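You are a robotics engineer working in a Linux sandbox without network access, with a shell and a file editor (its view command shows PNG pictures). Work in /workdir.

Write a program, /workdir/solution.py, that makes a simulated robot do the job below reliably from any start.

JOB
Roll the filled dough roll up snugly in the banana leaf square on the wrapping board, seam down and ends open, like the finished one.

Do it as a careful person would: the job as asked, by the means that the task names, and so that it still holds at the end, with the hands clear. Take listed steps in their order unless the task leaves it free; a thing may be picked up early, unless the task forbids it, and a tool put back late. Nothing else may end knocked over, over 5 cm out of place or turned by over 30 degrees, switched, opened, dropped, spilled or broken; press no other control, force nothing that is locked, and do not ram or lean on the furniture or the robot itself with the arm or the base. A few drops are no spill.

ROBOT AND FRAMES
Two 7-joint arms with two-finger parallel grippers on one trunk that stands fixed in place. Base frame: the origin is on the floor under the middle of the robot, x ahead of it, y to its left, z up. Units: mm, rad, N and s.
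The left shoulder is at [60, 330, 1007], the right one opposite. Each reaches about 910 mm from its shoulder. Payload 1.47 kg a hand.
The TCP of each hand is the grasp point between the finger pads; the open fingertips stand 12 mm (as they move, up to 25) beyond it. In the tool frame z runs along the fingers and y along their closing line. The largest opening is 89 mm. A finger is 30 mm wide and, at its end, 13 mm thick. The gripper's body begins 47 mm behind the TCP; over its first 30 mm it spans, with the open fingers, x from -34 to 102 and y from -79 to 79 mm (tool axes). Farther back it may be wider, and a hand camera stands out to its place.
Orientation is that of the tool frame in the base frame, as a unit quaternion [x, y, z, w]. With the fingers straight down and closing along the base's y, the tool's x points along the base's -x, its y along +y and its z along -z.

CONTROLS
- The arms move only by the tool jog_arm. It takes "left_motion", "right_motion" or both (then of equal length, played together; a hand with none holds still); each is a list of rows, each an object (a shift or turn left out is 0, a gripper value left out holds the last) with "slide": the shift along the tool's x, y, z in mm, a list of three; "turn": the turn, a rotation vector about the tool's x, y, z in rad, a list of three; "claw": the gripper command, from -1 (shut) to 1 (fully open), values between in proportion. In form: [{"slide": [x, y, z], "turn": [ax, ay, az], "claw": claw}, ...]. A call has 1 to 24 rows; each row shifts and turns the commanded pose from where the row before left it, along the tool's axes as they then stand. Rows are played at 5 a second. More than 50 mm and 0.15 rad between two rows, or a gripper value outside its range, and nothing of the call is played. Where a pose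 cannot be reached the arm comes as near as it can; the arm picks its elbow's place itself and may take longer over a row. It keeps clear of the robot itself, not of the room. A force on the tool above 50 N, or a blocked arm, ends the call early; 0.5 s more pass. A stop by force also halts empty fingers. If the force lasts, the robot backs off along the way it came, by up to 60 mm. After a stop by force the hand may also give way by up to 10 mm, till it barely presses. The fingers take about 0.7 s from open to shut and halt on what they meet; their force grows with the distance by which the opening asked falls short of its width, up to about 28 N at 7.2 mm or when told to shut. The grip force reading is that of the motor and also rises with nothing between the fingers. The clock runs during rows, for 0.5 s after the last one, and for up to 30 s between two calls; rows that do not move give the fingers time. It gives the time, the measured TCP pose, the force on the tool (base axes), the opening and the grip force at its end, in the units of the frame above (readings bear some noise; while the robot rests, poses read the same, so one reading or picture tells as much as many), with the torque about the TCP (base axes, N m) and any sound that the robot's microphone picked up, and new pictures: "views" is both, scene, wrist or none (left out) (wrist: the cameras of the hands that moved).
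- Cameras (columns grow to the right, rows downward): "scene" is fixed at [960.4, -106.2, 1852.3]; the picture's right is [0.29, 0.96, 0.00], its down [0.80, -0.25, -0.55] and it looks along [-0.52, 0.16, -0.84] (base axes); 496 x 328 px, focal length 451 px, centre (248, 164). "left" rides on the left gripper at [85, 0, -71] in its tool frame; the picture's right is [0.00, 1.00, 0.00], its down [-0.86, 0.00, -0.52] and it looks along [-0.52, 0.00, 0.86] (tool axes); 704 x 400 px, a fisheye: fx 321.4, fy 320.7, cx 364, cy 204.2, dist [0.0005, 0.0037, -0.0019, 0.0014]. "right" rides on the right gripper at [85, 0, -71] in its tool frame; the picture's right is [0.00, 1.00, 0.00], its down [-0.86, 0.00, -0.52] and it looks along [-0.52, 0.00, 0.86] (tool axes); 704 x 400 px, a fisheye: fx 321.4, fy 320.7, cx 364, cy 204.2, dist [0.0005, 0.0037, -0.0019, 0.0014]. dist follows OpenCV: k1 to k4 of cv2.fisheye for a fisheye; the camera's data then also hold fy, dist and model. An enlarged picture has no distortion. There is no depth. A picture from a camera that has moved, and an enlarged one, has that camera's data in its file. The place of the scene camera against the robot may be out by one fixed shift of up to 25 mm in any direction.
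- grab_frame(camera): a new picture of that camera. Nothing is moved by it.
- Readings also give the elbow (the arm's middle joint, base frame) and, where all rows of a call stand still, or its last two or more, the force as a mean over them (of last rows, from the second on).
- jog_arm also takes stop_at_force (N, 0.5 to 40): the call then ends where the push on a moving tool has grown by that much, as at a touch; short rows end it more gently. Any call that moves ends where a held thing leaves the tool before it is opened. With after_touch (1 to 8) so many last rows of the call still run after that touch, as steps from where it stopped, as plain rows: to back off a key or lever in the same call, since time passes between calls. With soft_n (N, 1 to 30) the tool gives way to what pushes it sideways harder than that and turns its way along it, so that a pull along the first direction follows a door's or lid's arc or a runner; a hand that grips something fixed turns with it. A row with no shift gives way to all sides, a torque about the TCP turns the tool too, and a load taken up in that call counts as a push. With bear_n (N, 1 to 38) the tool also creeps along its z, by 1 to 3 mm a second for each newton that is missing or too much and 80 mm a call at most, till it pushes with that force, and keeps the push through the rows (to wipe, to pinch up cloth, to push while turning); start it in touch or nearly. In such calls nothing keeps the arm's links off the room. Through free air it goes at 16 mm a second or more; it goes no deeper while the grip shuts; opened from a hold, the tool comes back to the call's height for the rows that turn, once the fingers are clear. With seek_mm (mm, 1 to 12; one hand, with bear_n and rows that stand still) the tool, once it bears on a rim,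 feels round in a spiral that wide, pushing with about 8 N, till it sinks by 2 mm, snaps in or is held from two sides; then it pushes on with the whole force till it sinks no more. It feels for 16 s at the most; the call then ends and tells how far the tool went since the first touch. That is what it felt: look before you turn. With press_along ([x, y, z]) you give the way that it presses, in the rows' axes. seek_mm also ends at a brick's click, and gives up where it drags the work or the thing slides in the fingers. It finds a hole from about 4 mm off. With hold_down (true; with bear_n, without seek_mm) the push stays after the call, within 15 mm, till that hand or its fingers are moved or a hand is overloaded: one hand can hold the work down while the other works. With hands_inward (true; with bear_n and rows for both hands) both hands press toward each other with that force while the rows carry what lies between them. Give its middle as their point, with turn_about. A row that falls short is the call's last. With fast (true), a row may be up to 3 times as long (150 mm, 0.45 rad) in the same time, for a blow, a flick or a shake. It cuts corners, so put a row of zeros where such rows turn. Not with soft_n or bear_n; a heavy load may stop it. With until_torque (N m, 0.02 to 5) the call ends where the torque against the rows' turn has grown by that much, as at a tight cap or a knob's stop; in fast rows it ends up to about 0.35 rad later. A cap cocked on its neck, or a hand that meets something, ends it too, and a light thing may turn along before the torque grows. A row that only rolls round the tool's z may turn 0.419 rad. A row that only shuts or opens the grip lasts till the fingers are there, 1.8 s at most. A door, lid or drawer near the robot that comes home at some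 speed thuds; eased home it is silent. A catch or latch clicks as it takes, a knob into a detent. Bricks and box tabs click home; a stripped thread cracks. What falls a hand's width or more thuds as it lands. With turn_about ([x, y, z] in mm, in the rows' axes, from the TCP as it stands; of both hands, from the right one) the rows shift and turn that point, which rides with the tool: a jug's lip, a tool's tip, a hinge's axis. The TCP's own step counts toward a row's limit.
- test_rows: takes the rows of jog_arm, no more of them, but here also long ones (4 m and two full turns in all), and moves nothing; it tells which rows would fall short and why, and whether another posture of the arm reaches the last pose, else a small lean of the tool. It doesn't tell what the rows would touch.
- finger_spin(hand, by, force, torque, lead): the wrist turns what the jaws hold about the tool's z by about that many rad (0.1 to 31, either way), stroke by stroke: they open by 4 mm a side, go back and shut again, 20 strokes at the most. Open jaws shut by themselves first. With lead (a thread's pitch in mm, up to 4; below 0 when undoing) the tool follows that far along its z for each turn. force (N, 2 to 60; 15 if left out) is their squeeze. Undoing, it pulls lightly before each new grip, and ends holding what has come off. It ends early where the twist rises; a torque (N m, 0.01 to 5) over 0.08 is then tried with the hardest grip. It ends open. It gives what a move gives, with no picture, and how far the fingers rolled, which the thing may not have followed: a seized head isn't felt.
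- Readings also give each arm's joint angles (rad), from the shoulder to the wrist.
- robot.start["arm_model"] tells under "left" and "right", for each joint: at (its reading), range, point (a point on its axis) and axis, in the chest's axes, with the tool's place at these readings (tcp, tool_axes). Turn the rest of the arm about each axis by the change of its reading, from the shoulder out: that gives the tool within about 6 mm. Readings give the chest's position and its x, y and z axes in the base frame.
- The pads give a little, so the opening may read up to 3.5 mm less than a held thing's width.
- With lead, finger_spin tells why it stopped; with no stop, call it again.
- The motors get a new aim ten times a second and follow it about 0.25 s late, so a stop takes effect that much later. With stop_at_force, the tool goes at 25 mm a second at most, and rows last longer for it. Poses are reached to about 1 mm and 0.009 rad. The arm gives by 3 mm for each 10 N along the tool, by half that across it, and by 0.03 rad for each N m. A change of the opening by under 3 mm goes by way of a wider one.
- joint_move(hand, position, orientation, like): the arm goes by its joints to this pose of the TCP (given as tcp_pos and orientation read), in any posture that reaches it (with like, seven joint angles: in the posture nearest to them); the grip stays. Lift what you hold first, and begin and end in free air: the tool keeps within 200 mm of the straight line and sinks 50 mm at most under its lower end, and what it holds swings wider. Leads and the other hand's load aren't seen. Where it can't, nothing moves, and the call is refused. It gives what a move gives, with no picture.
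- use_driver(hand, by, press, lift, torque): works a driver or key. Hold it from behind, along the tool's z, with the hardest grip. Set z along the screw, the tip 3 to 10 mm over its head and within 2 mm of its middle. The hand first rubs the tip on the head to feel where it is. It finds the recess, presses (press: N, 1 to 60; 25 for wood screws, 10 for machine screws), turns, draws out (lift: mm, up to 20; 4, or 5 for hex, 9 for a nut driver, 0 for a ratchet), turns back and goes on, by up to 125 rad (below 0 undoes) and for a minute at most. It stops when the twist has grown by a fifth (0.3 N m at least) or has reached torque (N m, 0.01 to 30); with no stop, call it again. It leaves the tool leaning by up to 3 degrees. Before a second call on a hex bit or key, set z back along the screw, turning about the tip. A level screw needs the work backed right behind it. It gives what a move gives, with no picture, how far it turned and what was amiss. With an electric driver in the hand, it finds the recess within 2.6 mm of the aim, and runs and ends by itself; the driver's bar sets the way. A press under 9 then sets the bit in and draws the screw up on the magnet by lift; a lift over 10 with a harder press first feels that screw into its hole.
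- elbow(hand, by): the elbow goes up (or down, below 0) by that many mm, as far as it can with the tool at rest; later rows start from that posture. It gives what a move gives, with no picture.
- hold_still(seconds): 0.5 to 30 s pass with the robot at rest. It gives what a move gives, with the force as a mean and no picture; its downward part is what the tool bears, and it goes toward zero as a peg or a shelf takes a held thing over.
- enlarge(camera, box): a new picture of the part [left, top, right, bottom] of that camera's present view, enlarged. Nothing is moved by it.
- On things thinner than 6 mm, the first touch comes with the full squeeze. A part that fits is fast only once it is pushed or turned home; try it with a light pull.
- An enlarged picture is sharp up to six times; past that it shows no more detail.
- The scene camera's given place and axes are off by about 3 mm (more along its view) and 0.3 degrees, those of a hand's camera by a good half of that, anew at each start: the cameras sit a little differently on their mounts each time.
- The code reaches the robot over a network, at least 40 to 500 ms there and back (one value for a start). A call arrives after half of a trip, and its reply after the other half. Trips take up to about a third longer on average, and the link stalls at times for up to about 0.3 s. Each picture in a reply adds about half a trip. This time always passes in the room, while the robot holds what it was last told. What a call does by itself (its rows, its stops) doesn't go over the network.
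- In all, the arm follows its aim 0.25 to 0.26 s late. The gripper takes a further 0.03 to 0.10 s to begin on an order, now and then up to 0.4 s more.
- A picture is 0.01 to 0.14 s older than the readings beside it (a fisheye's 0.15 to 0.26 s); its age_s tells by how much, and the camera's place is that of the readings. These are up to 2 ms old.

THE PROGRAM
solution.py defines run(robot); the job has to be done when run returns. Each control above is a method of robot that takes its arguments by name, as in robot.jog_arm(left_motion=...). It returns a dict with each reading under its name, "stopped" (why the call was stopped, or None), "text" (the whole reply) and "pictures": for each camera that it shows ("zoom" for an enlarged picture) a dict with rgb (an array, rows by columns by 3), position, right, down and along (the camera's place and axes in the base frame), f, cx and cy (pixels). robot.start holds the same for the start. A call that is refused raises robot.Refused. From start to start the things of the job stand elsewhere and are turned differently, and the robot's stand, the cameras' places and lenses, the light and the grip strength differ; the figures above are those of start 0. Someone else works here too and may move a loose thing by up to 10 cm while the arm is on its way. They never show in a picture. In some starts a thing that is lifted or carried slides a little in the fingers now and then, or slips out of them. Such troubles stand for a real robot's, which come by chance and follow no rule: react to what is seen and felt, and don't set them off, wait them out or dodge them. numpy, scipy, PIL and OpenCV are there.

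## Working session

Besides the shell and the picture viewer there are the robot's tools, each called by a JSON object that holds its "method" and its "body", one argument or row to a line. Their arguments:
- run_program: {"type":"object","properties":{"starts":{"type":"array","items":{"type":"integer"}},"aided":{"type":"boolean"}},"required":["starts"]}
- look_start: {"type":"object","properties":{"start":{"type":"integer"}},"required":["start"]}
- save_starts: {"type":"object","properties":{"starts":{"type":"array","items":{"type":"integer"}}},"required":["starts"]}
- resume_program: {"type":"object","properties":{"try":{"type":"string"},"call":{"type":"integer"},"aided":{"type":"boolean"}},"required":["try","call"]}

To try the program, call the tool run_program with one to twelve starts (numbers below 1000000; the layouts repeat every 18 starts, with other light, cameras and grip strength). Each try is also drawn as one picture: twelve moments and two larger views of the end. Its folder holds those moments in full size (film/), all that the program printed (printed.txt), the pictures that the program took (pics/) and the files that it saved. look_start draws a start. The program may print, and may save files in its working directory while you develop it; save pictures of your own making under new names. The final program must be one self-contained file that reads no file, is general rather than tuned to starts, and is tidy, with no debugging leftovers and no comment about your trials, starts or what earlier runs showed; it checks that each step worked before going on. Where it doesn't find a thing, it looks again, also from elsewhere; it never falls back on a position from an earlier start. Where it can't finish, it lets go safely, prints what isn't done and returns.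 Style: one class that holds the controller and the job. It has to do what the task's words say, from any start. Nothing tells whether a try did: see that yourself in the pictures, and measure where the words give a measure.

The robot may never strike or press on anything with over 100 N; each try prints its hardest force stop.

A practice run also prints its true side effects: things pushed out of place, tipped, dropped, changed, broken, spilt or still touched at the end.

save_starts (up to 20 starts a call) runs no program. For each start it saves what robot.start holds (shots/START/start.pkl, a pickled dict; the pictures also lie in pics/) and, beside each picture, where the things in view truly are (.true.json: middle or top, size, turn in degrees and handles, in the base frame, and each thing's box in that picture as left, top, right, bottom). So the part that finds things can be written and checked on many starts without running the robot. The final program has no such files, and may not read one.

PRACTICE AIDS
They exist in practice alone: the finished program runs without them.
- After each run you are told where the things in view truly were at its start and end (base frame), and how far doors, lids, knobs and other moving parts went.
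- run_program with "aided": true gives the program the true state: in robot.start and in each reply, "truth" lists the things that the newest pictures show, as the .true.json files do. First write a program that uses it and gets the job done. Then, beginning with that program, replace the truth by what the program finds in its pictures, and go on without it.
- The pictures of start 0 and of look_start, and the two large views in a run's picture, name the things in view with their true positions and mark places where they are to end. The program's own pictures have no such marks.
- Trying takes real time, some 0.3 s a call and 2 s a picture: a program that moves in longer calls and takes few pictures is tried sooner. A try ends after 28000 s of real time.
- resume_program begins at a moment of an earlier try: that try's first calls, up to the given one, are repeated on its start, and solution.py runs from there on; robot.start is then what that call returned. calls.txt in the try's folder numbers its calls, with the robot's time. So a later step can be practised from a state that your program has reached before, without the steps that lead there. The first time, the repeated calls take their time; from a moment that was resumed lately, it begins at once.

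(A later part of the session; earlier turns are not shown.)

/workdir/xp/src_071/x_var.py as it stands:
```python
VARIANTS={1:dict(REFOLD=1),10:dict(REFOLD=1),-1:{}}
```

```bash
cd /workdir; cat src/d_job.py
```

```text
    # ------------------------------------------------------------------ laying out

    def holding(self):
        return (self.last["right_grip_width"] > self.grip + 1.0
                and self.last["right_gripper_force"] > 2.5)

    def carry(self, path, **options):
        """Moves with something in the right hand; tells whether it is still there."""
        for goal in path:
            stopped = self.move("right", [goal], carrying=True, **options)
            if not self.holding():
                return False
            if stopped:
                raise Setback("the right hand was stopped: %s" % stopped)
        return True

    def easy_spin(self, angle):
        """Of the two headings of a closing line, the one that suits the right wrist."""
        return nearest(angle, self.yaw - np.radians(50))

    def clear_of_rim(self, centre, spin, picture):
        """Nudges a dough off the saucer's rim, where a finger has no room; tells if it had to."""
        sides = grid(centre - UP * 5, spin, [-36, 36], np.arange(-15, 16))
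        blue = is_blue(colours_at(picture, sides)).mean(1) > 0.5
        if abs(centre[2] - DOUGH_MIDDLE - SAUCER_Z) > 1 or blue[0] == blue[1]:
            return False
        inward = 26 * heading(spin) * (1 if blue[1] else -1)
        self.go("right", self.upright(centre + UP * 16, spin, 44), step=20, settle=True)
        self.go("right", self.upright(centre + UP * 4, spin, 44)
                + self.upright(centre + UP * 4 + inward, spin, 44), step=4)
        self.go("right", self.upright(centre + UP * 40 + 0.8 * inward, spin, 44), step=12)
        return True

    def choose_hold(self, centre, spin, picture):
        """Place, spin and opening of a hold that keeps the fingers off the saucer's rim."""
        def rim_below(hold):
            place, angle, grip = hold
            out = grip / 2 + np.arange(5, 25)
            fingers = grid(at_height(place, RIM_Z), angle, np.r_[-out, out], np.arange(-17, 18))
            return round(is_blue(colours_at(picture, fingers)).mean(), 2)

        if centre[2] - DOUGH_MIDDLE > COUNTER_Z + 1:
            return centre, spin, GRIP
        holds = [(centre + shift * heading(spin + np.pi / 2), spin, GRIP) for shift in (0, -12, 12)]
        holds += [(centre + shift * heading(spin), self.easy_spin(spin + np.pi / 2), END_GRIP)
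                  for shift in (0, -3, 3)]
        return min(holds, key=rim_below)

    def pick_dough(self):
        centre, spin, picture = self.locate_dough()
        if self.clear_of_rim(centre, spin, picture):
            centre, spin, picture = self.locate_dough()
        centre, spin, self.grip = self.choose_hold(centre, spin, picture)
        wide = self.grip + 18
        self.go("right", self.upright(centre + UP * 40, spin, wide), wait=0)
        self.go("right", self.upright(centre + UP * 16, spin, wide), step=20, settle=True)
        tips = centre - UP * 3
        if self.move("right", self.upright(tips, spin, wide), step=2, stop_at_force=2):
            tips[2] = self.pose("right")[0][2] - tip_reach(wide) + 1.5
        self.move("right", self.upright(tips, spin, self.grip + 8)
                  + self.upright(tips, spin, self.grip), wait=2)
        lifted = self.upright(at_height(centre, BOARD_Z + 40), spin, self.grip)
        return self.holding() and self.carry(lifted, step=15)

    def over_place(self, height, slack=0):
        """Path to the dough's place on the leaf, with the fingers opened by `slack`."""
        edge, angle = self.leaf
        spin = self.easy_spin(angle + (np.pi / 2 if self.grip == END_GRIP else 0))
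        return self.upright(edge + SHORT_FLAP * heading(angle) + UP * height, spin,
                            self.grip + slack)

    def lay_dough(self):
        """Brings the dough to its place on the leaf; tells whether it got there in the hand."""
        for _ in range(3):
            before = self.leaf[0]
            if not self.carry(self.over_place(40), step=25):
                return False
            self.see_leaf(self.picture())
            if np.linalg.norm(self.leaf[0] - before) < 10:
                break
        if not self.carry(self.over_place(16), step=10):
            return False
        self.move("right", self.over_place(8), step=3)     # pressed on the leaf, it would shift it
        self.go("right", self.over_place(8, 14), wait=2)
        self.go("right", self.over_place(45, 14), step=15)
        return True

    def fetch_dough(self):
        if not (self.pick_dough() and self.lay_dough()):
            print("The dough is not in the hand; looking for it again.")
            position, axes = self.pose("right")
            self.go("right", [(position + UP * rise, axes, self.grip + 20) for rise in (0, 50)],
                    step=20)
            self.dough = None
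        self.grip = GRIP

    def slide_leaf(self, edge_u, flap):
        """Two fingertips draw the leaf square to the board, with its near edge at edge_u.

        They press beside the dough, which lies `flap` from that edge.
        """
        edge, angle = self.leaf
        least = 15 - min(edge_u, self.local(edge)[0])
        reach = next(reach for reach in (20, 40, 60, 96, 130)
                     if reach > least and abs(reach - flap) > 33)
        start = edge + reach * heading(angle)
        goal = self.point(reach + edge_u, np.clip(self.local(edge)[1], -15, 15), 0)
        self.go("right", self.upright(start + UP * 45, angle - np.pi / 2, 60), step=30)
        self.go("right", self.upright(start + UP * 6, self.spin, 60), step=15, settle=True)
        if not self.move("right", self.upright(start - UP * 5, self.spin, 60), step=1,
                         stop_at_force=2):
            raise Setback("the fingertips did not find the board")
        goal[2] = self.pose("right")[0][2] - tip_reach(60)
        self.go("right", self.upright(goal, self.yaw - np.pi / 2, 60), step=4, turn=0.05,
                bear_n=2.5)
        self.go("right", self.upright(goal + UP * 45, self.spin, 60), step=10)
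        self.leaf = (at_height(goal, BOARD_Z) - reach * heading(self.yaw), self.yaw)

    def lay_out(self):
        """Ends with the dough across the overhanging leaf; gives the dough's u."""
        for _ in range(14):
            dough = self.survey()
            edge, angle = self.leaf
            edge_u, edge_v, _ = self.local(edge)
            askew = np.degrees(abs(angle - self.yaw))
            overhangs = edge_u < -5
            slack = 1.0 if overhangs else 0.0
            flap, in_place = np.inf, False
            if dough:
                offset = dough[0] - edge
                flap, aside = offset @ heading(angle), offset @ heading(angle + np.pi / 2)
                skew = np.degrees(wrap(dough[1] - angle, np.pi))
                in_place = (-2 - slack < flap - SHORT_FLAP < 1.3 + slack and abs(aside) < 4 + slack
                            and abs(skew) < 3 + slack)
            if edge_u > 38 or abs(edge_v) > 45 or askew > 15 or overhangs and not in_place:
                self.slide_leaf(20, flap)
            elif not in_place:
                self.fetch_dough()
            elif abs(edge_u + OVERHANG) > 3 or abs(edge_v) > 30 or askew > 1.5:
                self.slide_leaf(-OVERHANG, flap)
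            else:
                self.origin = self.point(0, self.local(dough[0])[1], 0)
                return self.local(dough[0])[0]
        raise Setback("the dough and the leaf could not be laid out")

    # ------------------------------------------------------------------ rolling
    # In these steps c is the u of the dough's middle.

    def scoop(self, width):
        """Puts the near finger under the overhanging flap and lifts it over the board's edge."""
        self.go("right", [self.finger(NEAR, -35, 60, 40, width),
                          self.finger(NEAR, -33, 10, 55, width)], step=20)
        self.go("right", [self.finger(NEAR, -31, -8.5, 55, width)], step=6, settle=True)
        self.trace(NEAR, [(-31, -8.5, 55, width), (-6, -8.5, 55, width), (-4, 7, 55, width)])

    def half_turn(self, u, z):
        """Path that turns the right hand, and what it holds, round on the spot."""
        self.turned = True
        return self.upright(self.point(u, 0, z), self.yaw - np.pi, GRIP)

    def raise_short_flap(self, c):
        """Holds the short flap against the dough and turns both; gives the dough's new u."""
        self.scoop(70)
        self.trace(NEAR, [(-4, 7, 55, 70), (c - 21, 9, 55, 70), (c - 17, 6.5, 30, 60),
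                          (c - 15, 5, 0, 45), (c - 13.5, 5, 0, 27), (c - 11, 5, 0, 22.5)])
        if not self.holding():
            raise Setback("the fingers missed the dough")
        goal = LEAF_SIZE[0] - SHORT_FLAP - OVERHANG
        held = (self.carry([self.finger(MIDDLE, c, 7, 0, GRIP),
                            self.finger(MIDDLE, goal - 20, 7, 0, GRIP)], step=8)
                and self.carry(self.half_turn(goal - 20, 7))
                and self.carry([self.finger(MIDDLE, goal, 7, 0, GRIP)], step=6))
        if not held:
            raise Setback("the dough slipped from the fingers")
        self.move("right", [self.finger(MIDDLE, goal, 5, 0, GRIP)])
        return goal

    def loosen_grip(self, c):
        """Lets the dough go, the far finger keeping the short flap up; gives the dough's u."""
        self.go("right", self.stroke(FAR, [(c + 11, 5, 0, GRIP), (c + 15, 5, 0, 40),
                                           (c + 17, 6, 0, 70)]))
        c = self.dough_on_leaf(c)
        self.go("right", self.stroke(FAR, [(c + 18, 6, 0, 70), (c + 19, 17, 0, 70)]), wait=0)
        self.aside = ASIDE
        self.go("right", [self.finger(FAR, c + 19, 19, 0, 70)], step=4, wait=0)
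        self.trace(FAR, [(c + 19, 19, 0, 70), (c + 13, 25, 0, 70)])
        return c

    def fold_short_flap(self, c):
        """Lays the short flap over the dough; tells whether the left hand keeps it there."""
        self.trace(FAR, [(c + 13, 25, 0, 70), (c + 3, 24, 0, 70), (c - 5, 22, 0, 70)])
        self.bring_left(c + 10)
        self.lower_left(c + 10, 19, 20)
        self.go("right", [self.finger(FAR, c - 4, 60, 0, 70)], step=10, wait=2)
        self.aside = 0.0
        return self.leaf_share(self.picture(), (c - 2, c + 10), (-32, 0), 22) > 0.3

    def lower_left(self, u, v, z):
        """Lowers the left fingertips onto the leaf, to keep it down without pressing."""
        self.go("left", [self.left_finger(u, v, 45)], step=15, settle=True)
        self.go("left", [self.left_finger(u, v, z + 4)], step=5)
        self.go("left", [self.left_finger(u, v, z)], step=1.5, settle=True)

    def roll_long_flap(self, c):
        """Brings the long flap down on the short one from above, and takes the left hand out.

        Tells whether the short flap has stayed under it.
        """
        self.go("right", [self.finger(NEAR, -35, 90, 10, 80)])
        if not self.can_reach("right", [self.finger(NEAR, -33, 10, 55, 80),
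                                        self.finger(NEAR, -31, -8.5, 55, 80)]):
            position, axes, _ = self.finger(NEAR, 0, 0, 40, 80)
            self.swing("right", [(position + self.direction(*way), axes, 80) for way in WRIST_WAYS],
                       WRIST_OVER)
        self.scoop(80)
        self.trace(NEAR, [(-4, 7, 55, 80), (c - 50, 9, 55, 80), (c - 43, 22, 45, 80),
                          (c - 32, 32, 35, 80), (c - 20, 36, 25, 80), (c - 11, 32, 20, 80),
                          (c - 6, 23, 18, 80)])
        lefts = np.linspace((c + 10, 19, 20), (c + 12, 64, 21), 7)[1:]
        rights = np.linspace((c - 6, 23, 18, 80), (c - 5, 22.5, 15, 80), 7)[1:]
        self.together([self.left_finger(*left) for left in lefts],
                      [self.finger(NEAR, *right) for right in rights])
        self.go("left", [self.left_finger(c + 25, 95, 50)], step=20)
        return self.leaf_share(self.picture(), (c + 39, c + 46), (-50, -20), 20) < 0.3

    def draw_tight(self, c):
        """Strokes the long flap over the top; tells whether it lies over the dough."""
        path = []
        for share in np.linspace(0, 1, 8)[1:]:
            self.aside = ASIDE * share
            z = np.interp(share, (0, 0.7, 1), (22.5, 22, 20))
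            path.append(self.finger(NEAR, c - 5 + 18 * share, z, 15, 80))
        self.aside = 0.0
        self.go("right", path, wait=2)
        picture = self.picture()
        return (not self.long_flap_open(picture)
                and self.leaf_share(picture, (c + 5, c + 20), (-50, -25), 15) > 0.5)

    def stand_flap_up(self, c):
        """The short flap keeps some of its bend: the far finger takes its edge and swings it up.

        The near finger stays where it came down, so as not to drag the leaf along.
        """
        beyond, radius = c + self.short_flap + 4, self.short_flap - 17
        arc = [(c + 10 + radius * np.cos(angle), max(radius * np.sin(angle) - 12, 1.5))
               for angle in np.radians((18, 35, 50, 65, 83))]
        self.go("right", [self.finger(FAR, beyond, 60, 0, 88)], step=15, wait=0)
        self.go("right", [self.finger(FAR, beyond, 8, 0, 88)], step=8, settle=True)
        self.move("right", [self.finger(FAR, beyond, 1.5, 0, 88)], step=1.5, stop_at_force=2)
        self.trace(FAR, [(u, z, 0, 88 - beyond + u) for u, z in [(beyond, 1.5)] + arc])

    def reopen(self, c):
        """Lets both flaps spring open and puts the far finger behind the short one again."""
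        above = self.finger(FAR, c + 20, 75, 0, 87)
        self.go("left", [self.left_finger(c + 10, 130, 100)], step=20, wait=0)
        self.go("right", [self.finger(NEAR, c - 20, 45, 15, 80),
                          self.finger(NEAR, c - 60, 50, 15, 80), above], step=8, wait=3)
        if not self.long_flap_open(self.picture()):       # it clings to the dough: peel it off
            self.stand_flap_up(c)
            peel = ((c + 12, 32), (c - 5, 32), (c - 40, 35), (c - 40, 75))
            self.go("right", [self.finger(FAR, u, z, 0, 87) for u, z in peel] + [above], step=4,
                    wait=3)
        c = self.dough_on_leaf(c)
        self.aside = ASIDE
        self.stand_flap_up(c)
        self.go("right", [self.finger(FAR, c + 13, 25, 0, 70)], step=3, wait=3)
        return self.dough_on_leaf(c)

    def fold_flaps(self, c):
        """Folds one flap over the other, for the left hand to keep; gives the dough's u."""
        for _ in range(4):
            if self.fold_short_flap(c) and self.roll_long_flap(c) and self.draw_tight(c):
                self.go("left", [self.left_finger(c, 80, 60)], step=20, wait=0)
                return c
            print("A flap has sprung back; folding both again.")
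            c = self.reopen(c)
        raise Setback("the flaps do not stay on the dough")

    def grip_roll(self, c):
        """While the left hand keeps the top down, the right one draws the leaf round and grips.

        The fingers close leaning and then come upright, which winds the slack out of the roll.
        """
        self.go("right", [self.finger(NEAR, c + 7, 45, 15, 80),
                          self.finger(NEAR, c - 33, 36, 22, 58)], step=10)
        self.go("right", [self.finger(NEAR, c - 33, 12, 22, 58)], step=6, settle=True)
        closed = (c - 16.5, 6, 22, 33)
        self.move("right", self.stroke(NEAR, [(c - 33, 12, 22, 58), (c - 32, 6, 22, 58),
                                              (c - 24, 6, 22, 45), closed, closed]))
        self.move("right", self.stroke(NEAR, [closed, (c - 16.5, 6, 0, 33)], pace=2))
        widths = (27, GRIP)
        for wide in (40, 43, 46, 46):
            self.move("right", [self.finger(MIDDLE, c, 6, 0, width) for width in widths], wait=2)
            if self.lift_roll(c):
                return
            print("The roll is not well in the hand; gripping it again.")
            position, axes = self.pose("right")
            self.move("right", [(position, axes, wide)], wait=0)
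            self.go("left", [self.left_finger(c - 1, 27, 19.5)], step=3)
            self.move("right", [self.finger(MIDDLE, c, 6, 0, wide)], step=3)
            widths = (wide - 7, 27, GRIP)
        raise Setback("the fingers do not get hold of the roll")

    def lies_flat(self):
        """A narrow grip tells that the dough has tipped inside the leaf, and would slip out."""
        return self.holding() and self.last["right_grip_width"] > GRIP + 3

    def lift_roll(self, c):
        """Lifts the roll off the board; the left hand stays over it till it hangs well."""
        if not self.lies_flat():
            return False
        self.go("left", [self.left_finger(c, 27, 34)], step=8, wait=0)
        if self.carry([self.finger(MIDDLE, c, 16, 0, GRIP)], step=2.5, wait=2) and self.lies_flat():
            self.go("left", [self.left_finger(c, 130, 100)], step=45, wait=0)
            return True
        return False

    def carry_roll(self, places, step):
        if not self.carry([self.finger(MIDDLE, u, z, 0, GRIP) for u, z in places], step=step,
                          wait=0):
            raise Setback("the roll slipped from the fingers")

    def sweep(self, places):
        """Takes the roll low over the board; where it drags, it goes on a bit higher."""
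        lift = 0
        for u, z in places:
            while self.move("right", [self.finger(MIDDLE, u, z + lift, 0, GRIP)], carrying=True,
                            step=5, wait=0, stop_at_force=1.5):
                lift += 1.5
                if lift > 10:
                    raise Setback("the roll drags on the board")
                self.carry_roll([(self.local(self.pose("right")[0])[0], z + lift + 1)], 5)

    def set_on_seam(self, c):
        """The board's edge sweeps the free end under the roll, which is then set down on it."""
        self.carry_roll([(c, 45), (-50, 45), (-48, 2.5)], 25)
        self.carry_roll([(-36, 2.5), (-25, 2.5), (-19, 5.5), (-12, 12)], 5)
        self.sweep([(15, 9), (SEAM_U - 3, 8.5)])
        self.carry_roll([(SEAM_U, 6.5)], 5)
        self.last = self.robot.hold_still(seconds=15)       # the leaf takes a set
        self.go("right", [self.finger(MIDDLE, SEAM_U, 6.5, 0, width) for width in (30, 46)], wait=2)
        self.go("right", [self.finger(MIDDLE, SEAM_U, 70, 0, 46)], step=12)

    def seam_holds(self):
        """Tells whether the free end has stayed under the roll."""
        near, far = self.see_roll()
        if near < SEAM_U - 34:
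            raise Setback("the roll has come open")
        return far - near < 42 or far < SEAM_U + 21

    def press_flat(self):
        """Smooths down the hump that the grip has left in the top of the roll."""
        c = SEAM_U - 1.5
        self.go("right", [self.finger(MIDDLE, c, 45, 0, 6)], step=10, settle=True)
        self.move("right", [self.finger(MIDDLE, c, 20.5, 0, 6)], step=1.5, wait=0,
                  stop_at_force=1.5)
        self.last = self.robot.hold_still(seconds=25)
        self.go("right", [self.finger(MIDDLE, c, 70, 0, 6), self.finger(MIDDLE, c, 70, 0, 60)],
                step=8)
        self.last = self.robot.hold_still(seconds=5)

    def close_roll(self, c):
        """Turns the free end under, and does so again if it springs out."""
        for aside in GRIPS_ASIDE:
            self.aside = aside
            self.lower_left(c, 27, 19.5)
            self.grip_roll(c + 1)
            self.set_on_seam(c + 1)
            if self.seam_holds():
                self.press_flat()
                if self.seam_holds():
                    return
            print("The free end has sprung out; turning it under again.")
            c = SEAM_U - 2
        raise Setback("the free end does not stay under the roll")

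    def bring_left(self, u):
        if not self.left_at_work:
            self.go("left", [self.pose("left") + (0,)])
            self.swing("left", [self.left_finger(u, v, z) for v, z in LEFT_WAYS], LEFT_POSTURE)
            self.left_at_work = True
        self.go("left", [self.left_finger(u, 130, 100)], step=25, wait=0)

    def rest_left(self):
        if self.left_at_work:
            u = self.local(self.pose("left")[0])[0]
            self.go("left", [self.left_finger(u, 130, 100)], step=20)
            self.swing("left", [(LEFT_REST, self.rest_axes, 0)], self.rest_posture)
            self.left_at_work = False

    # ------------------------------------------------------------------ the job

    def hover(self):
        """Brings the right arm over the leaf, in the posture that the work begins from."""
        places = [self.leaf_middle() - back * heading(self.yaw) + UP * z for back, z in HOVER_WAYS]
        self.swing("right", [self.upright(place, self.yaw, 89)[-1] for place in places],
                   RIGHT_POSTURE)

    def get_ready(self):
        self.go("left", [(LEFT_REST, self.rest_axes, None)])
        self.rest_posture = self.last["left_joint angles"]
        self.find_leaf()
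        self.hover()
        self.calibrate()

    def roll_up(self):
        c = self.lay_out()
        c = self.raise_short_flap(c)
        c = self.loosen_grip(c)
        c = self.fold_flaps(c)
        self.close_roll(c)
        self.rest_left()

    def let_go(self):
        """Puts down what the right hand holds and takes both hands clear."""
        if self.holding():
            position, axes = self.pose("right")
            u, v, z = self.local(position)
            if z > 15 + tip_reach(GRIP):
                self.move("right", [(self.point(50, 0, z), axes, GRIP)], step=15)
            position, axes = self.pose("right")
            self.move("right", [(at_height(position, BOARD_Z + 5.5 + tip_reach(GRIP)), axes, GRIP)],
                      step=3, stop_at_force=3)
        width = max(self.last["right_grip_width"], 46)
        position, axes = self.pose("right")
        self.move("right", [(position, axes, width)], wait=3)
        self.move("right", [(position + UP * 60, axes, width)], step=8)
        self.rest_left()
        self.move("right", [(at_height(position, BOARD_Z + 170), axes, width)], step=25)

    def work(self):
        trouble = None
        for attempt in range(3):
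            try:
                if attempt:
                    print("Beginning anew: %s." % trouble)
                if self.origin is None:
                    self.get_ready()
                else:
                    self.hover()
                self.roll_up()
                position, axes = self.pose("right")
                self.move("right", [(position + UP * 100, axes, None)])
                print("The roll lies closed on the board, seam down.")
                return
            except (Setback, self.robot.Refused) as setback:
                trouble = setback
                self.let_go()
        print("The dough is not rolled up in the leaf: %s." % trouble)


def run(robot):
    LeafRoller(robot).work()
```

```bash
cd /workdir; cat src/b_motion.py; cat src/x_dev.py src/x_var.py src/x_exp.py
```

```text
class LeafRoller:
    def __init__(self, robot):
        self.robot = robot
        self.last = robot.start
        self.rest_axes = self.pose("left")[1]
        self.rest_posture = None
        self.left_at_work = False
        self.spin = np.pi / 2          # heading of the right hand's closing line, unwrapped
        self.turned = False            # right hand half a turn round, camera on its right
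        self.aside = 0.0               # the v at which the right hand works
        self.grip = GRIP               # the opening with which the right hand holds
        self.camera_error = np.zeros(3)
        self.gains = white_balance(robot.start["pictures"]["right"])
        self.origin = self.yaw = None  # the board's frame
        self.leaf = None               # middle of the leaf's near edge, heading of its length
        self.dough = None              # where the dough was last seen
        self.short_flap = None         # its length as last measured

    # ------------------------------------------------------------------ moving

    def pose(self, hand):
        return (np.array(self.last[hand + "_tcp_pos"], float),
                Rotation.from_quat(self.last[hand + "_orientation"]).as_matrix())

    def rows(self, hand, path, step, turn):
        """The rows that lead from the measured pose through (position, axes, opening) poses."""
        position, axes = self.pose(hand)
        rows = []
        for goal, goal_axes, width in path:
            twist = Rotation.from_matrix(axes.T @ goal_axes).as_rotvec()
            count = int(max(1, np.ceil(np.linalg.norm(goal - position) / step),
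                            np.ceil(np.linalg.norm(twist) / turn)))
            for _ in range(count):
                row = {"slide": (axes.T @ (goal - position) / count).tolist(),
                       "turn": (twist / count).tolist()}
                if width is not None:
                    row["claw"] = float(np.clip(width / 44.5 - 1, -1, 1))
                rows.append(row)
                axes = axes @ Rotation.from_rotvec(twist / count).as_matrix()
            position, axes = goal, goal_axes
        return rows

    def can_reach(self, hand, path):
        reply = self.robot.test_rows(**{hand + "_motion": self.rows(hand, path, 1000.0, 3.0)})
        return "would fall short" not in reply["text"]

    def play(self, hand, path, step=40.0, turn=0.14, wait=1, **options):
        rows = self.rows(hand, path, step, turn) + [{"slide": [0, 0, 0]}] * wait
        for first in range(0, len(rows), 24):
            self.last = self.robot.jog_arm(**{hand + "_motion": rows[first:first + 24]}, **options)
            if self.last["stopped"]:
                return self.last["stopped"]
        if np.linalg.norm(self.pose(hand)[0] - path[-1][0]) > 12:
            return OUT_OF_REACH
        return None

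    def move(self, hand, path, carrying=False, **options):
        """Goes through the poses; gives the reason of a stop, if there was one.

        A flap that slides off a finger also stops the robot, as a lost load: then it goes on.
        """
        for _ in range(4):
            stopped = self.play(hand, path, **options)
            if "left the tool" not in str(stopped) or carrying and not self.holding():
                break
            gaps = [np.linalg.norm(position - self.pose(hand)[0]) for position, _, _ in path]
            path = path[np.argmin(gaps):]
        if stopped == OUT_OF_REACH:
            stopped = self.play(hand, path[-1:], **options)
        return stopped

    def go(self, hand, path, settle=False, **options):
        """Like move, for a path that has to be played to its end."""
        stopped = self.move(hand, path, **options)
        if settle and not stopped:
            stopped = self.move(hand, path[-1:])
        if stopped:
            raise Setback("the %s hand was stopped: %s" % (hand, stopped))

    def together(self, left, right):
        """Moves both hands at once through equally many poses that lie close together."""
        self.last = self.robot.jog_arm(left_motion=self.rows("left", left, 40.0, 0.14),
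                                       right_motion=self.rows("right", right, 40.0, 0.14))
        if self.last["stopped"]:
            raise Setback("the hands were stopped: %s" % self.last["stopped"])

    def swing(self, hand, goals, posture):
        """Changes the arm's posture, going by its joints to the first goal it finds a way to."""
        for position, axes, _ in goals:
            try:
                self.last = self.robot.joint_move(
                    hand=hand, position=position.tolist(), like=list(posture),
                    orientation=Rotation.from_matrix(axes).as_quat().tolist())
            except self.robot.Refused:
                continue
            if self.last["stopped"]:
                raise Setback("the %s arm was stopped: %s" % (hand, self.last["stopped"]))
            return
        raise Setback("the %s arm found no way" % hand)

    def upright(self, tips, spin, width):
        """Right-hand path to fingers straight down, closing along the heading `spin`.

        The wrist can't turn round and round, so the way from the last heading is spelled out.
        """
        start = self.pose("right")[0]
        goal = tips + UP * tip_reach(width)
        count = int(abs(spin - self.spin) / 1.2) + 1
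        path = [(start + (goal - start) * share,
                 tool_axes(-UP, heading(self.spin + (spin - self.spin) * share)), width)
                for share in np.linspace(0, 1, count + 1)[1:]]
        self.spin = spin
        return path

    # ------------------------------------------------------------------ the board's frame

    def direction(self, u, v, z):
        return u * heading(self.yaw) + v * heading(self.yaw + np.pi / 2) + z * UP

    def point(self, u, v, z):
        return self.origin + self.direction(u, v, z)

    def local(self, point):
        offset = np.asarray(point, float) - self.origin
        return np.array([offset @ heading(self.yaw), offset @ heading(self.yaw + np.pi / 2),
                         offset[2]])

    def finger(self, side, u, z, lean, width):
        """Right-hand pose with the inner tip edge of one finger (or their middle) at u, z.

        The fingers close along u; a positive lean tilts the hand toward the robot, in degrees.
        """
        lean = np.radians(lean)
        along = self.direction(np.sin(lean), 0, -np.cos(lean))
        across = self.direction(np.cos(lean), 0, np.sin(lean))
        position = (self.point(u, self.aside, z) - side * across * width / 2
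                    - along * tip_reach(width))
        return position, tool_axes(along, -across if self.turned else across), width

    def stroke(self, side, points, pace=3.0):
        """Poses that lead a fingertip slowly through (u, z, lean, opening) points."""
        points = np.array(points, float)
        path = []
        for start, goal in zip(points, points[1:]):
            du, dz, dlean, dwidth = np.abs(goal - start)
            count = int(np.ceil(max(np.hypot(du, dz), dlean / 1.5, dwidth / 2, 0.1) / pace))
            path += [self.finger(side, *(start + (goal - start) * (i + 1) / count))
                     for i in range(count)]
        return path

    def trace(self, side, points, pace=3.0):
        """Plays a stroke piece by piece, each from the measured pose, so errors don't add up."""
        for piece in zip(points, points[1:]):
            self.go("right", self.stroke(side, piece, pace), wait=0)

    def left_finger(self, u, v, z):
        """Left-hand pose, shut and reaching in from the left, its lower tip edge at u, v, z."""
        slant = np.radians(60)
        along = self.direction(0, -np.sin(slant), -np.cos(slant))
        across = self.direction(0, -np.cos(slant), np.sin(slant))
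        return self.point(u, v, z) + 7 * across - along * tip_reach(0), tool_axes(along, -across), 0



import pickle, sys
from PIL import Image
class Dev(LeafRoller):
    k=0; side=False; T={}
    def picture(self,hand='right'):
        r=self.robot.grab_frame(camera=hand); self.T={t['name']:t for t in r.get('truth') or []}
        p=dict(r['pictures'][hand])
        if hand=='right': p['position']=p['position']+self.pose(hand)[1]@self.camera_error; p['rgb']=np.clip(p['rgb']*self.gains,0,255).astype('u1')
        tag=self.tag or sys._getframe(1).f_code.co_name
        tag={'fold_short_flap':'overh','draw_tight':'let','roll_long_flap':'down'}.get(tag,tag)
        if tag=='look_from': tag=sys._getframe(2).f_code.co_name.strip('<>')
        pickle.dump(dict(pic=p,truth=self.T,origin=self.origin,yaw=self.yaw,tcp=self.pose('right'),c=self.c),open('k%02d_%s.pkl'%(self.k,tag),'wb')); self.k+=1; self.tag=None
        return p
    tag=None; c=None
    def holding(self):
        h=super().holding()
        if not h and sys._getframe(1).f_code.co_name!='let_go': print('   hold?',h,self.last['right_grip_width'],self.last['right_gripper_force'],str(self.last['stopped'])[:60],'t',self.last['clock'])
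        return h
    def play(self,hand,path,**k):
        r=super().play(hand,path,**k)
        if r and 'stop_at_force' not in k: print('   STOP t%d'%self.last['clock'],r[:70],sys._getframe(2).f_code.co_name,sys._getframe(3).f_code.co_name)
        if r=='out of reach': print('   REACH',hand,(self.pose(hand)[0]-path[-1][0]).round())
        return r
    def state(self):
        t=self.T.get('banana leaf square'); d=self.T.get('filled dough roll'); s=''
        if t: s+=' '.join('(%.0f %.0f %.0f)'%tuple(p) for p in sorted([self.local(c) for c in t['corners']],key=lambda p:(p[1]>0,p[0])))+' top %d'%(t['top_z']-818)
        if d: s+=' D %s y%d t%d'%(self.local(d['centre']).round(1),np.degrees(wrap(np.radians(d['yaw']+90)-self.yaw,np.pi)).round(),d['tilt'])
        return s
    def note(self,tag,hand='right',quiet=False):
        self.tag=tag; self.picture(hand)
        if not quiet: print('%-6s t%3d'%(tag,self.last['clock']),self.state(),flush=True)
    def calibrate(self):
        super().calibrate(); print('cal',self.camera_error.round(1))
    def survey(self):
        r=super().survey(); b=self.T.get('wrapping board'); d=self.T.get('filled dough roll')
        if r:
            e,a=self.leaf; o=r[0]-e
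            print('survey edge',self.local(e)[:2].round(1),'%.1f flap %.1f v %.1f skew %.1f'%(np.degrees(a-self.yaw),o@heading(a),o@heading(a+np.pi/2),np.degrees(wrap(r[1]-a,np.pi))),'err',(self.local(b['centre'])[0]-95).round(1) if b else '',(self.local(r[0])-self.local(d['centre']))[:2].round(1) if d else '')
        return r
    def clear_of_rim(self,*a):
        r=super().clear_of_rim(*a)
        if r: print('nudged')
        return r
    def choose_hold(self,c,s,p):
        r=super().choose_hold(c,s,p)
        if r[2]>30 or np.linalg.norm(r[0]-c)>1: print('hold',(r[0]-c).round(),r[2])
        return r
    def lift_roll(self,c):
        print('   w',self.last['right_grip_width'],self.last['right_gripper_force']); self.note('grip')
        r=super().lift_roll(c); print('   lifted',r,self.last['right_grip_width'],self.last['right_gripper_force']); return r
    def carry(self,path,**k):
        r=super().carry(path,**k)
        if sys._getframe(1).f_code.co_name=='lift_roll' and globals().get('DROP') and not getattr(self,'dr',0):
            self.dr=1; p,R=self.pose('right'); self.move('right',[(p,R,32)],wait=3); self.move('right',[(p,R,22)],wait=3); self.note('drop'); return False
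        return r
    def fold_short_flap(self,c):
        self.c=c; r=super().fold_short_flap(c); print('overh t%d c %.1f'%(self.last['clock'],c),self.state()); return r
    def draw_tight(self,c):
        r=super().draw_tight(c); print('let',self.state()); return r
    def dough_on_leaf(self,c):
        r=super().dough_on_leaf(c)
        if sys._getframe(1).f_code.co_name=='reopen': print('reopen c %.1f'%r,self.state())
        return r
    def swing(self,hand,goals,posture):
        for i,g in enumerate(goals):
            try: return super().swing(hand,[g],posture)
            except Setback as e:
                if hand=='right': print('   refused',i,sys._getframe(1).f_code.co_name,e)
        raise Setback('no way '+hand)
    def roll_long_flap(self,c):
        r=super().roll_long_flap(c)
        if globals().get('REFOLD') and not getattr(self,'rf',0): self.rf=1; return False
        return r
    def lower_left(self,u,v,z):
        if sys._getframe(1).f_code.co_name=='close_roll' and self.side: self.unwatch(); self.bring_left(u)
        super().lower_left(u,v,z)
    def see_roll(self):
        if not self.side and self.left_at_work: self.watch(); self.left_at_work=False
        r=super().see_roll(); print('roll t%d %d..%d'%(self.last['clock'],*r),self.state())
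        if self.side: self.snap('roll',r.mean()+3)
        return r
    def unwatch(self):
        p,R=self.pose('left'); self.go('left',[(p+UP*110,R,0)]); self.side=False; self.swing("left", [(LEFT_REST, self.rest_axes, 0)], self.rest_posture)
    def bring_left(self,u):
        if self.side: self.unwatch()
        super().bring_left(u)
    def watch(self):
        R=tool_axes(self.direction(0,-np.cos(.6),-np.sin(.6)),self.direction(1,0,0)); p=self.point(60,290,30)-R@np.array([85,0,-71.])
        try:
            self.swing('left',[(p+UP*100,R,0)],(0.134,-0.492,0.185,2.883,-1.185,-0.487,-2.215)); self.go('left',[(p,R,89)],step=25,wait=3); self.side=True
            self.eye=self.robot.grab_frame(camera='left')['pictures']['left']
        except Exception as e: print('no side view',e)
    def snap(self,tag,u=85,z=22,rad=55):
        cam=self.eye; d=self.point(u,0,z)-cam['position']; x,y,zz=d@cam['right'],d@cam['down'],d@cam['along']; r=np.hypot(x,y)+1e-9; t=np.arctan2(r,zz)
        px,py=cam['cx']+cam['f']*t*x/r,cam['cy']+cam['f']*t*y/r; R=rad*cam['f']/np.linalg.norm(d)
        pic=self.robot.enlarge(camera='left',box=[int(px-R),int(py-.7*R),int(px+R),int(py+.7*R)])['pictures']['zoom']
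        Image.fromarray(np.ascontiguousarray(pic['rgb'][::-1,::-1])).save('s%02d_%s.png'%(self.k,tag))
STARTS={0: [399.4, 233.8, 1108.1], 1: [400.5, 231.6, 1058.7], 2: [380.4, 92.9, 1138.3], 3: [369.1, 131.0, 1133.1], 4: [345.4, 184.3, 1109.8], 5: [370.3, 126.8, 1095.7], 6: [361.0, 151.5, 1101.9], 7: [428.5, 174.2, 1067.5], 8: [362.5, 148.1, 1140.3], 9: [446.1, 123.9, 1044.5], 10: [381.2, 90.5, 1134.7], 11: [434.0, 160.7, 1054.6], 12: [495.8, 269.7, 1041.8], 13: [381.4, 88.7, 1091.1], 14: [400.2, 232.7, 1100.0], 15: [457.8, 68.3, 1135.2], 16: [411.8, 211.2, 1043.3], 17: [332.7, 206.5, 1148.4]}
def run(robot):
    n=min(STARTS,key=lambda k:np.linalg.norm(np.array(STARTS[k])-robot.start['left_tcp_pos'])); n=n if np.linalg.norm(np.array(STARTS[n])-robot.start['left_tcp_pos'])<2 else -1; globals().update(VARIANTS.get(n,VARIANTS[-1])); print('variant',VARIANTS.get(n,VARIANTS[-1]))
    Dev(robot).work()
S=dict(SHORT_FLAP=61.)
VARIANTS={9:dict(ESC=1),3:dict(ESC=1),8:S,13:S,12:S,4:S,5:S,-1:{}}
class Dev(Dev):
    log=None
    def survey(self): return LeafRoller.survey(self)
    def play(self,hand,path,step=40.,turn=.14,wait=1,**k):
        n=len(self.rows(hand,path,step,turn))+wait; t=self.last['clock']
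        r=super().play(hand,path,step=step,turn=turn,wait=wait,**k)
        if r and k.get('stop_at_force')==1.5: print('   touch',self.local(self.pose(hand)[0]-UP*tip_reach(GRIP)).round())
        return r
    def carry_roll(self,places,step):
        super().carry_roll(places,step)
        if places[-1][0]==-48:
            self.tag='hang'; self.picture(); print('hang',self.state())
    def dough_on_leaf(self,u):
        r=super().dough_on_leaf(u); t=self.T.get('banana leaf square')
        if t: P=sorted([self.local(c) for c in t['corners']],key=lambda p:p[0]); print('long %.1f'%(r-(P[0][0]+P[1][0])/2),'dv %.0f'%((P[0][1]+P[1][1])/2))
        return r
    def let_go(self):
        self.note('fail'); print('SETBACK',sys.exc_info()[1]); raise Stop()
    def scoop(self,width):
        if width==80 and globals().get('ESC') and not getattr(self,'es',0):
            self.es=1; self.go('left',[self.left_finger(self.c+10,19,60)],step=10,wait=5); self.go('left',[self.left_finger(self.c+10,64,60)],step=20)
            self.tg=self.together; self.together=lambda l,r: (self.go('right',r),setattr(self,'together',self.tg))
        super().scoop(width)
    def reopen(self,c):
        self.ro=getattr(self,'ro',0)+1
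        if self.ro>2: raise Setback('twice')
        return super().reopen(c)
    def stand_flap_up(self,c):
        super().stand_flap_up(c); self.note('stand')
class Stop(Exception): pass
_run=run
def run(robot):
    try: _run(robot)
    except Stop: pass
```

```bash
cd /workdir; cat src/c_vision.py src/a2_pictures.py; cat sq.py pp.py; ls runs | tail -40
```

```text
    # ------------------------------------------------------------------ looking

    def picture(self):
        picture = self.robot.grab_frame(camera="right")["pictures"]["right"]
        return dict(picture, rgb=(picture["rgb"] * self.gains).astype("f4"),
                    position=picture["position"] + self.pose("right")[1] @ self.camera_error)

    def look_from(self, tips, spin, width=89):
        """A picture from that place, or from as near to it as the arm gets."""
        stopped = self.move("right", self.upright(np.array(tips, float), spin, width), wait=2)
        if stopped not in (None, OUT_OF_REACH):
            raise Setback("the right hand was stopped: %s" % stopped)
        return self.picture()

    def wide_views(self):
        """Pictures of the whole counter: from where the hand is, then from other places."""
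        here = self.pose("right")[0]
        yield self.look_from(at_height(here, max(here[2], 1050)), self.spin)
        for place in LOOKOUTS:
            yield self.look_from(place, self.spin)

    def find_leaf(self):
        """Finds the leaf roughly, and the dough too if the same picture shows it."""
        for picture in self.wide_views():
            score, centre, angle = search(picture, leaf_score, AHEAD, 450, 4)
            if score > 0.45:
                away = centre - RIGHT_SHOULDER
                if self.yaw is None:
                    self.yaw = nearest(angle, np.arctan2(away[1], away[0]))
                angle = nearest(angle, self.yaw)
                self.leaf = (centre - LEAF_SIZE[0] / 2 * heading(angle), angle)
                self.see_dough(picture, AHEAD, 520)
                return
        raise Setback("the leaf is not to be seen")

    def leaf_middle(self):
        edge, angle = self.leaf
        return edge + LEAF_SIZE[0] / 2 * heading(angle)

    def see_leaf(self, picture):
        """Measures the leaf near its last place; tells whether it is there."""
        score, centre, angle = search(picture, leaf_score, self.leaf_middle(), 150, 3)
        if score < 0.4:
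            return False
        centre, angle, size = fit_edges(picture, greenness, centre, nearest(angle, self.yaw),
                                        LEAF_SIZE, 10)
        self.leaf = (centre - (size[0] / 2 + LEAF_RIM) * heading(angle), angle)
        return True

    def see_board(self, picture):
        score, centre, angle = search(picture, board_score, self.leaf_middle(), 150, 4)
        if score < 0.2:
            return False
        centre, self.yaw, _ = fit_edges(picture, warmth, centre, nearest(angle, self.yaw),
                                        BOARD_SIZE, 10)
        self.origin = centre - BOARD_SIZE[0] / 2 * heading(self.yaw)
        return True

    def level_under(self, picture, centre, angle):
        """The height of what the dough lies on: the board, the saucer or the counter."""
        if self.origin is not None:
            u, v, _ = self.local(centre)
            if 0 < u < BOARD_SIZE[0] and abs(v) < BOARD_SIZE[1] / 2:
                return BOARD_Z
        beside = grid(centre, angle, [-19, 19], np.arange(-15, 16))
        return SAUCER_Z if is_blue(colours_at(picture, beside)).mean() > 0.55 else COUNTER_Z

    def see_dough(self, picture, around, reach):
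        """The dough's middle and the heading across it, or None if it isn't within reach."""
        score, centre, angle = search(picture, dough_score, at_height(around, BOARD_Z), reach,
                                      2 if reach < 200 else 3)
        if score < 0.6:
            return None
        ray = centre - picture["position"]
        height = self.level_under(picture, centre, angle) + DOUGH_MIDDLE
        centre = centre + ray * (height - centre[2]) / ray[2]
        self.dough, angle, _ = fit_edges(picture, whiteness, centre, angle, DOUGH_SIZE, 6)
        return self.dough, angle

    def survey(self):
        """Measures board and leaf from above; gives the dough's pose if it lies near them."""
        self.turned, self.aside = False, 0.0
        for _ in range(5):
            above = self.leaf_middle() - 15 * heading(self.yaw) + UP * 100
            picture = self.look_from(above, self.yaw)
            before = self.leaf_middle()
            if not (self.see_leaf(picture) and self.see_board(picture)):
                self.find_leaf()
            elif np.linalg.norm(self.leaf_middle() - before) < 25:
                return self.see_dough(picture, self.leaf_middle(), 130)
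        raise Setback("the leaf and the board are not to be seen")

    def calibrate(self):
        """Sees the leaf from two opposite sides; the camera is off by half the difference."""
        for _ in range(3):
            above = self.leaf_middle() + UP * 100
            sightings = [self.leaf_middle() for spin in (self.yaw - np.pi, self.yaw)
                         if self.see_leaf(self.look_from(above, spin))]
            if len(sightings) == 2 and np.linalg.norm(sightings[0] - sightings[1]) < 10:
                self.camera_error = self.pose("right")[1].T @ (sightings[0] - sightings[1]) / 2
                return

    def locate_dough(self):
        """Two close looks that agree give the dough's middle, a spin for it and a picture."""
        views = self.wide_views()
        while True:
            if self.dough is not None:
                above = at_height(self.dough, BOARD_Z + 70)
                seen = self.see_dough(self.look_from(above, self.spin, 70), above, 130)
                if seen:
                    above = at_height(self.dough, BOARD_Z + 70)
                    picture = self.look_from(above, self.easy_spin(seen[1]), 70)
                    seen = self.see_dough(picture, above, 20)
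                if seen:
                    return seen[0], nearest(seen[1], self.spin), picture
            self.dough = None
            picture = next(views, None)
            if picture is None:
                raise Setback("the dough is not to be seen")
            self.see_dough(picture, AHEAD, 520)

    def dough_on_leaf(self, u):
        """The u of the dough, which lies open near the given u, the long flap overhanging."""
        picture = self.picture()
        centre, angle, size = fit_edges(picture, greenness, self.point(30 - OVERHANG, 0, 0),
                                        self.yaw, (60, LEAF_SIZE[1]), 10)
        edge_u = self.local(centre)[0] - size[0] / 2 - LEAF_RIM
        if (not self.long_flap_open(picture) or abs(angle - self.yaw) > np.radians(8)
                or abs(edge_u + OVERHANG) > 10):
            raise Setback("the long flap does not overhang the board's edge")
        centre, _, size = fit_edges(picture, bareness, self.point(u, 0, DOUGH_MIDDLE), self.yaw,
                                    DOUGH_SIZE, 9)
        if not 20 < size[0] < 32:
            raise Setback("the dough does not lie where it was put down")
        self.short_flap = edge_u + LEAF_SIZE[0] - self.local(centre)[0]
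        return self.local(centre)[0]

    def leaf_share(self, picture, us, vs, z):
        """How much of a level patch of the board's frame shows leaf."""
        colours = colours_at(picture, grid(self.point(0, 0, z), self.yaw, np.arange(*us),
                                           np.arange(*vs)))
        return (is_green(colours) & is_shown(colours)).sum() / max(is_shown(colours).sum(), 1)

    def long_flap_open(self, picture):
        return self.leaf_share(picture, (0, 35), (-55, -20), 0) > 0.2

    def see_roll(self):
        """The u of the near and of the far side of the rolled leaf, where it is widest."""
        us = np.arange(-40.0, BOARD_SIZE[0])
        points = grid(self.point(0, 0, 12), self.yaw, us, np.arange(-40.0, 41.0))
        green = ndimage.binary_opening(is_green(colours_at(self.picture(), points)),
                                       np.ones((3, 3)))
        if not green.any(0).all():
            raise Setback("the roll does not lie where it was put down")
        return us[green.any(1)][[0, -1]]

def white_balance(picture):
    """The gains that take a camera's colour cast out."""
    colours = picture["rgb"].reshape(-1, 3)
    mean = colours[is_shown(colours) & (colours.max(1) < 250)].mean(0)
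    return ROOM_TINT * mean.mean() / mean


def colours_at(picture, points):
    """The colours that a hand's camera shows at a grid of points; black where it shows none."""
    rays = points - picture["position"]
    right, down, along = (rays @ picture[axis] for axis in ("right", "down", "along"))
    off_axis = np.hypot(right, down) + 1e-9
    angle = np.arctan2(off_axis, along)
    scale = angle * np.polyval([*picture["dist"][::-1], 1], angle ** 2) / off_axis
    columns = picture["cx"] + picture["f"] * scale * right
    rows = picture["cy"] + picture["fy"] * scale * down
    return cv2.remap(np.ascontiguousarray(picture["rgb"]), columns.astype("f4"), rows.astype("f4"),
                     cv2.INTER_LINEAR).astype("f4")


def grid(centre, angle, along, across):
    """Level grid of points: its rows lie `along` the heading, its columns `across` it."""
    return (centre + np.multiply.outer(along, heading(angle))[:, None]
            + np.multiply.outer(across, heading(angle + np.pi / 2))[None])


def is_green(colours):
    red, green, blue = np.moveaxis(colours, -1, 0)
    return green - np.maximum(red, blue) > 0.035 * (red + green + blue + 20)


def is_wood(colours):
    red, green, blue = np.moveaxis(colours, -1, 0)
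    total = red + green + blue + 20
    return (red - green > 0.05 * total) & (red - blue > 0.125 * total) & (green > 1.2 * blue)


def is_blue(colours):
    return colours[..., 2] > 1.3 * colours[..., 0]


def is_yellow(colours):
    red, green, blue = np.moveaxis(colours, -1, 0)
    return (green > 1.5 * blue) & (green > 0.82 * red) & (green < red)


def is_shown(colours):
    """False for the black fingers and for what lies outside the picture."""
    return colours.max(-1) > 55


def greenness(colours):
    return colours[..., 1] - colours[..., 0]


def warmth(colours):
    return colours[..., 0] - colours[..., 2]


def whiteness(colours):
    """High for the white dough and for its yellow filling."""
    white = colours.min(-1) + np.minimum(warmth(colours), 0)
    return np.where(is_yellow(colours), colours[..., 1], np.maximum(white, 0.5 * colours.min(-1)))


def bareness(colours):
    """High for the dough and low for the leaf, in the light as in a shadow."""
    return -300 * greenness(colours) / (colours.sum(-1) + 20)


def box_mean(values, size, step):
    return cv2.blur(values.astype("f4"), tuple(int(side / step / 2) * 2 + 1 for side in size[::-1]))


def rim_mean(values, size, step, width=12):
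    outer = np.add(size, 2 * width)
    return ((box_mean(values, outer, step) * np.prod(outer)
             - box_mean(values, size, step) * np.prod(size)) / (np.prod(outer) - np.prod(size)))


def leaf_score(colours, step):
    """How well a leaf square on wood fits at each point; about 1 at best."""
    green, wood = is_green(colours) * 1.0, is_wood(colours) * 1.0
    inside = box_mean(green - (is_shown(colours) & (green == 0)), LEAF_SIZE, step)
    return inside * 0.6 + rim_mean(wood - green, LEAF_SIZE, step) * 0.4


def board_score(colours, step):
    wood = is_wood(colours) * 1.0
    other = is_shown(colours) & (wood == 0) & ~is_green(colours)
    return box_mean(wood - other, BOARD_SIZE, step) - rim_mean(wood, BOARD_SIZE, step)


def dough_score(colours, step):
    """By how much a patch of the dough's shape is whiter than each of its four sides.

    The stripe of filling counts too: a lamp's glare on the counter may have the same shape,
    and at the counter's edge the floor on one side may be as bright as the dough.
    """
    white = np.log(whiteness(colours) + 10)
    around = np.where(colours.any(-1), white, 6.0)
    sides, ends = box_mean(around, (6, 50), step), box_mean(around, (18, 6), step)
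    beside = [np.roll(sides, round(19 / step) * way, 0) for way in (-1, 1)]
    beyond = [np.roll(ends, round(42 / step) * way, 1) for way in (-1, 1)]
    least, next_least = np.sort(box_mean(white, (22, 62), step)
                                - np.array(beside + beyond), 0)[:2]
    yellow = is_yellow(colours)
    filling = box_mean(yellow, (10, 44), step)
    stripe = np.maximum(filling - box_mean(yellow, DOUGH_SIZE, step), 0)
    return least * (1 + filling) + 1.5 * stripe * np.clip(next_least, 0, 1)


def search(picture, score, centre, reach, step):
    """The best fit of a shape on the level of `centre`: its score, middle and heading."""
    ticks = np.arange(-reach - 150, reach + 150, step)
    within = np.hypot(*np.meshgrid(ticks, ticks)) < reach
    best = (-np.inf, centre, 0.0)
    for angle in np.radians(np.arange(-90, 90, 5)):
        points = grid(centre, angle, ticks, ticks)
        at_hand = np.linalg.norm((points - RIGHT_SHOULDER)[..., :2], axis=-1) < ARM_REACH
        scores = np.where(within & at_hand, score(colours_at(picture, points), step), -np.inf)
        peak = np.unravel_index(scores.argmax(), scores.shape)
        if scores[peak] > best[0]:
            best = (scores[peak], points[peak], angle)
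    return best


def fit_edges(picture, feature, centre, angle, size, reach):
    """Moves the sides of a level box onto the edges where `feature` falls off outward.

    Gives the box's middle, heading and size; a side that is not seen follows the one opposite.
    """
    half = np.array(size) / 2
    for reach in (reach, 3.0):
        steps = np.arange(-reach - 2, reach + 2, 0.25)
        equations, shifts = [], []
        for side in range(4):
            places = np.linspace(-0.8, 0.8, 25) * half[1 - side % 2]
            points = grid(centre, angle + side * np.pi / 2, half[side % 2] + steps, places)
            colours = colours_at(picture, points)
            fall = -ndimage.gaussian_filter1d(feature(colours), 3, axis=0, order=1)[8:-8]
            clear = (fall.max(0) > 1.2) & (colours.max(-1).min(0) > 25)
            equations += [[*np.eye(4)[side], -place] for place in places[clear]]
            shifts += list(steps[8:-8][fall.argmax(0)][clear])
        equations += [[0.1, 0, 0.1, 0, 0], [0, 0.1, 0, 0.1, 0]]
        shifts += list(0.1 * (size - 2 * half))
        equations, shifts = np.array(equations), np.array(shifts)
        *out, turn = optimize.least_squares(lambda x: equations @ x - shifts, np.zeros(5),
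                                            loss="soft_l1", f_scale=0.3).x
        centre = grid(centre, angle, [(out[0] - out[2]) / 2], [(out[1] - out[3]) / 2])[0, 0]
        half = half + np.add(out[:2], out[2:]) / 2
        angle += turn
    return centre, angle, 2 * half


import pickle,glob,sys,numpy as np
from PIL import Image,ImageDraw
rs=sum([sorted(glob.glob('runs/'+p)) for p in sys.argv[1].split(',')],[]); tags=sys.argv[2].split(',') if len(sys.argv)>2 else None
fs=[f for r in rs for f in sorted(glob.glob(r+'/k*.pkl')) if not tags or any(f.split('/')[-1][4:].startswith(t) for t in tags)]
per=int(sys.argv[3]) if len(sys.argv)>3 else 4; W=1880//per; H=W*3//4; N=Image.new('RGB',(W*per,H*-(-len(fs)//per)))
for i,f in enumerate(fs):
    d=pickle.load(open(f,'rb')); im=d['pic']['rgb']; im=im[:,100:630] if 'left' in f else im[40:400,150:630]
    m=Image.fromarray(np.clip(255*(im/255*1.2)**.8,0,255).astype('u1')).resize((W,H),Image.LANCZOS); ImageDraw.Draw(m).text((3,3),f[5:],fill=(255,0,255)); N.paste(m,(i%per*W,i//per*H))
N.save('m.png')
import sys,glob
from PIL import Image,ImageDraw
# pp.py run first last : montage of the program's pictures
fs=[]
for a in sys.argv[1:]:
    r,_,rng=a.partition(':'); g=[f for f in sorted(glob.glob('runs/%s/pics/*.png'%r)) if 'scene' not in f and 'left' not in f]
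    if rng: g=eval('g[%s]'%rng.replace('~',':')); g=g if isinstance(g,list) else [g]
    fs+=g
W,H=470,267; per=4; N=Image.new('RGB',(W*per,H*-(-len(fs)//per)))
for i,f in enumerate(fs):
    m=Image.open(f).convert('RGB').resize((W,H)); ImageDraw.Draw(m).text((3,3),f[5:].replace('/pics/',' '),fill=(255,0,255)); N.paste(m,(i%per*W,i//per*H))
N.save('m.png')
071_start50
071_start51
071_start52
071_start53
072_start0
072_start1
072_start10
072_start12
072_start13
072_start14
072_start17
072_start3
072_start48
072_start6
072_start7
072_start9
073_start1
073_start10
073_start13
073_start17
073_start2
073_start3
073_start48
073_start49
073_start6
073_start7
073_start8
073_start9
074_start11
074_start12
074_start13
074_start15
074_start3
074_start4
074_start44
074_start5
074_start6
074_start7
074_start8
074_start9
```

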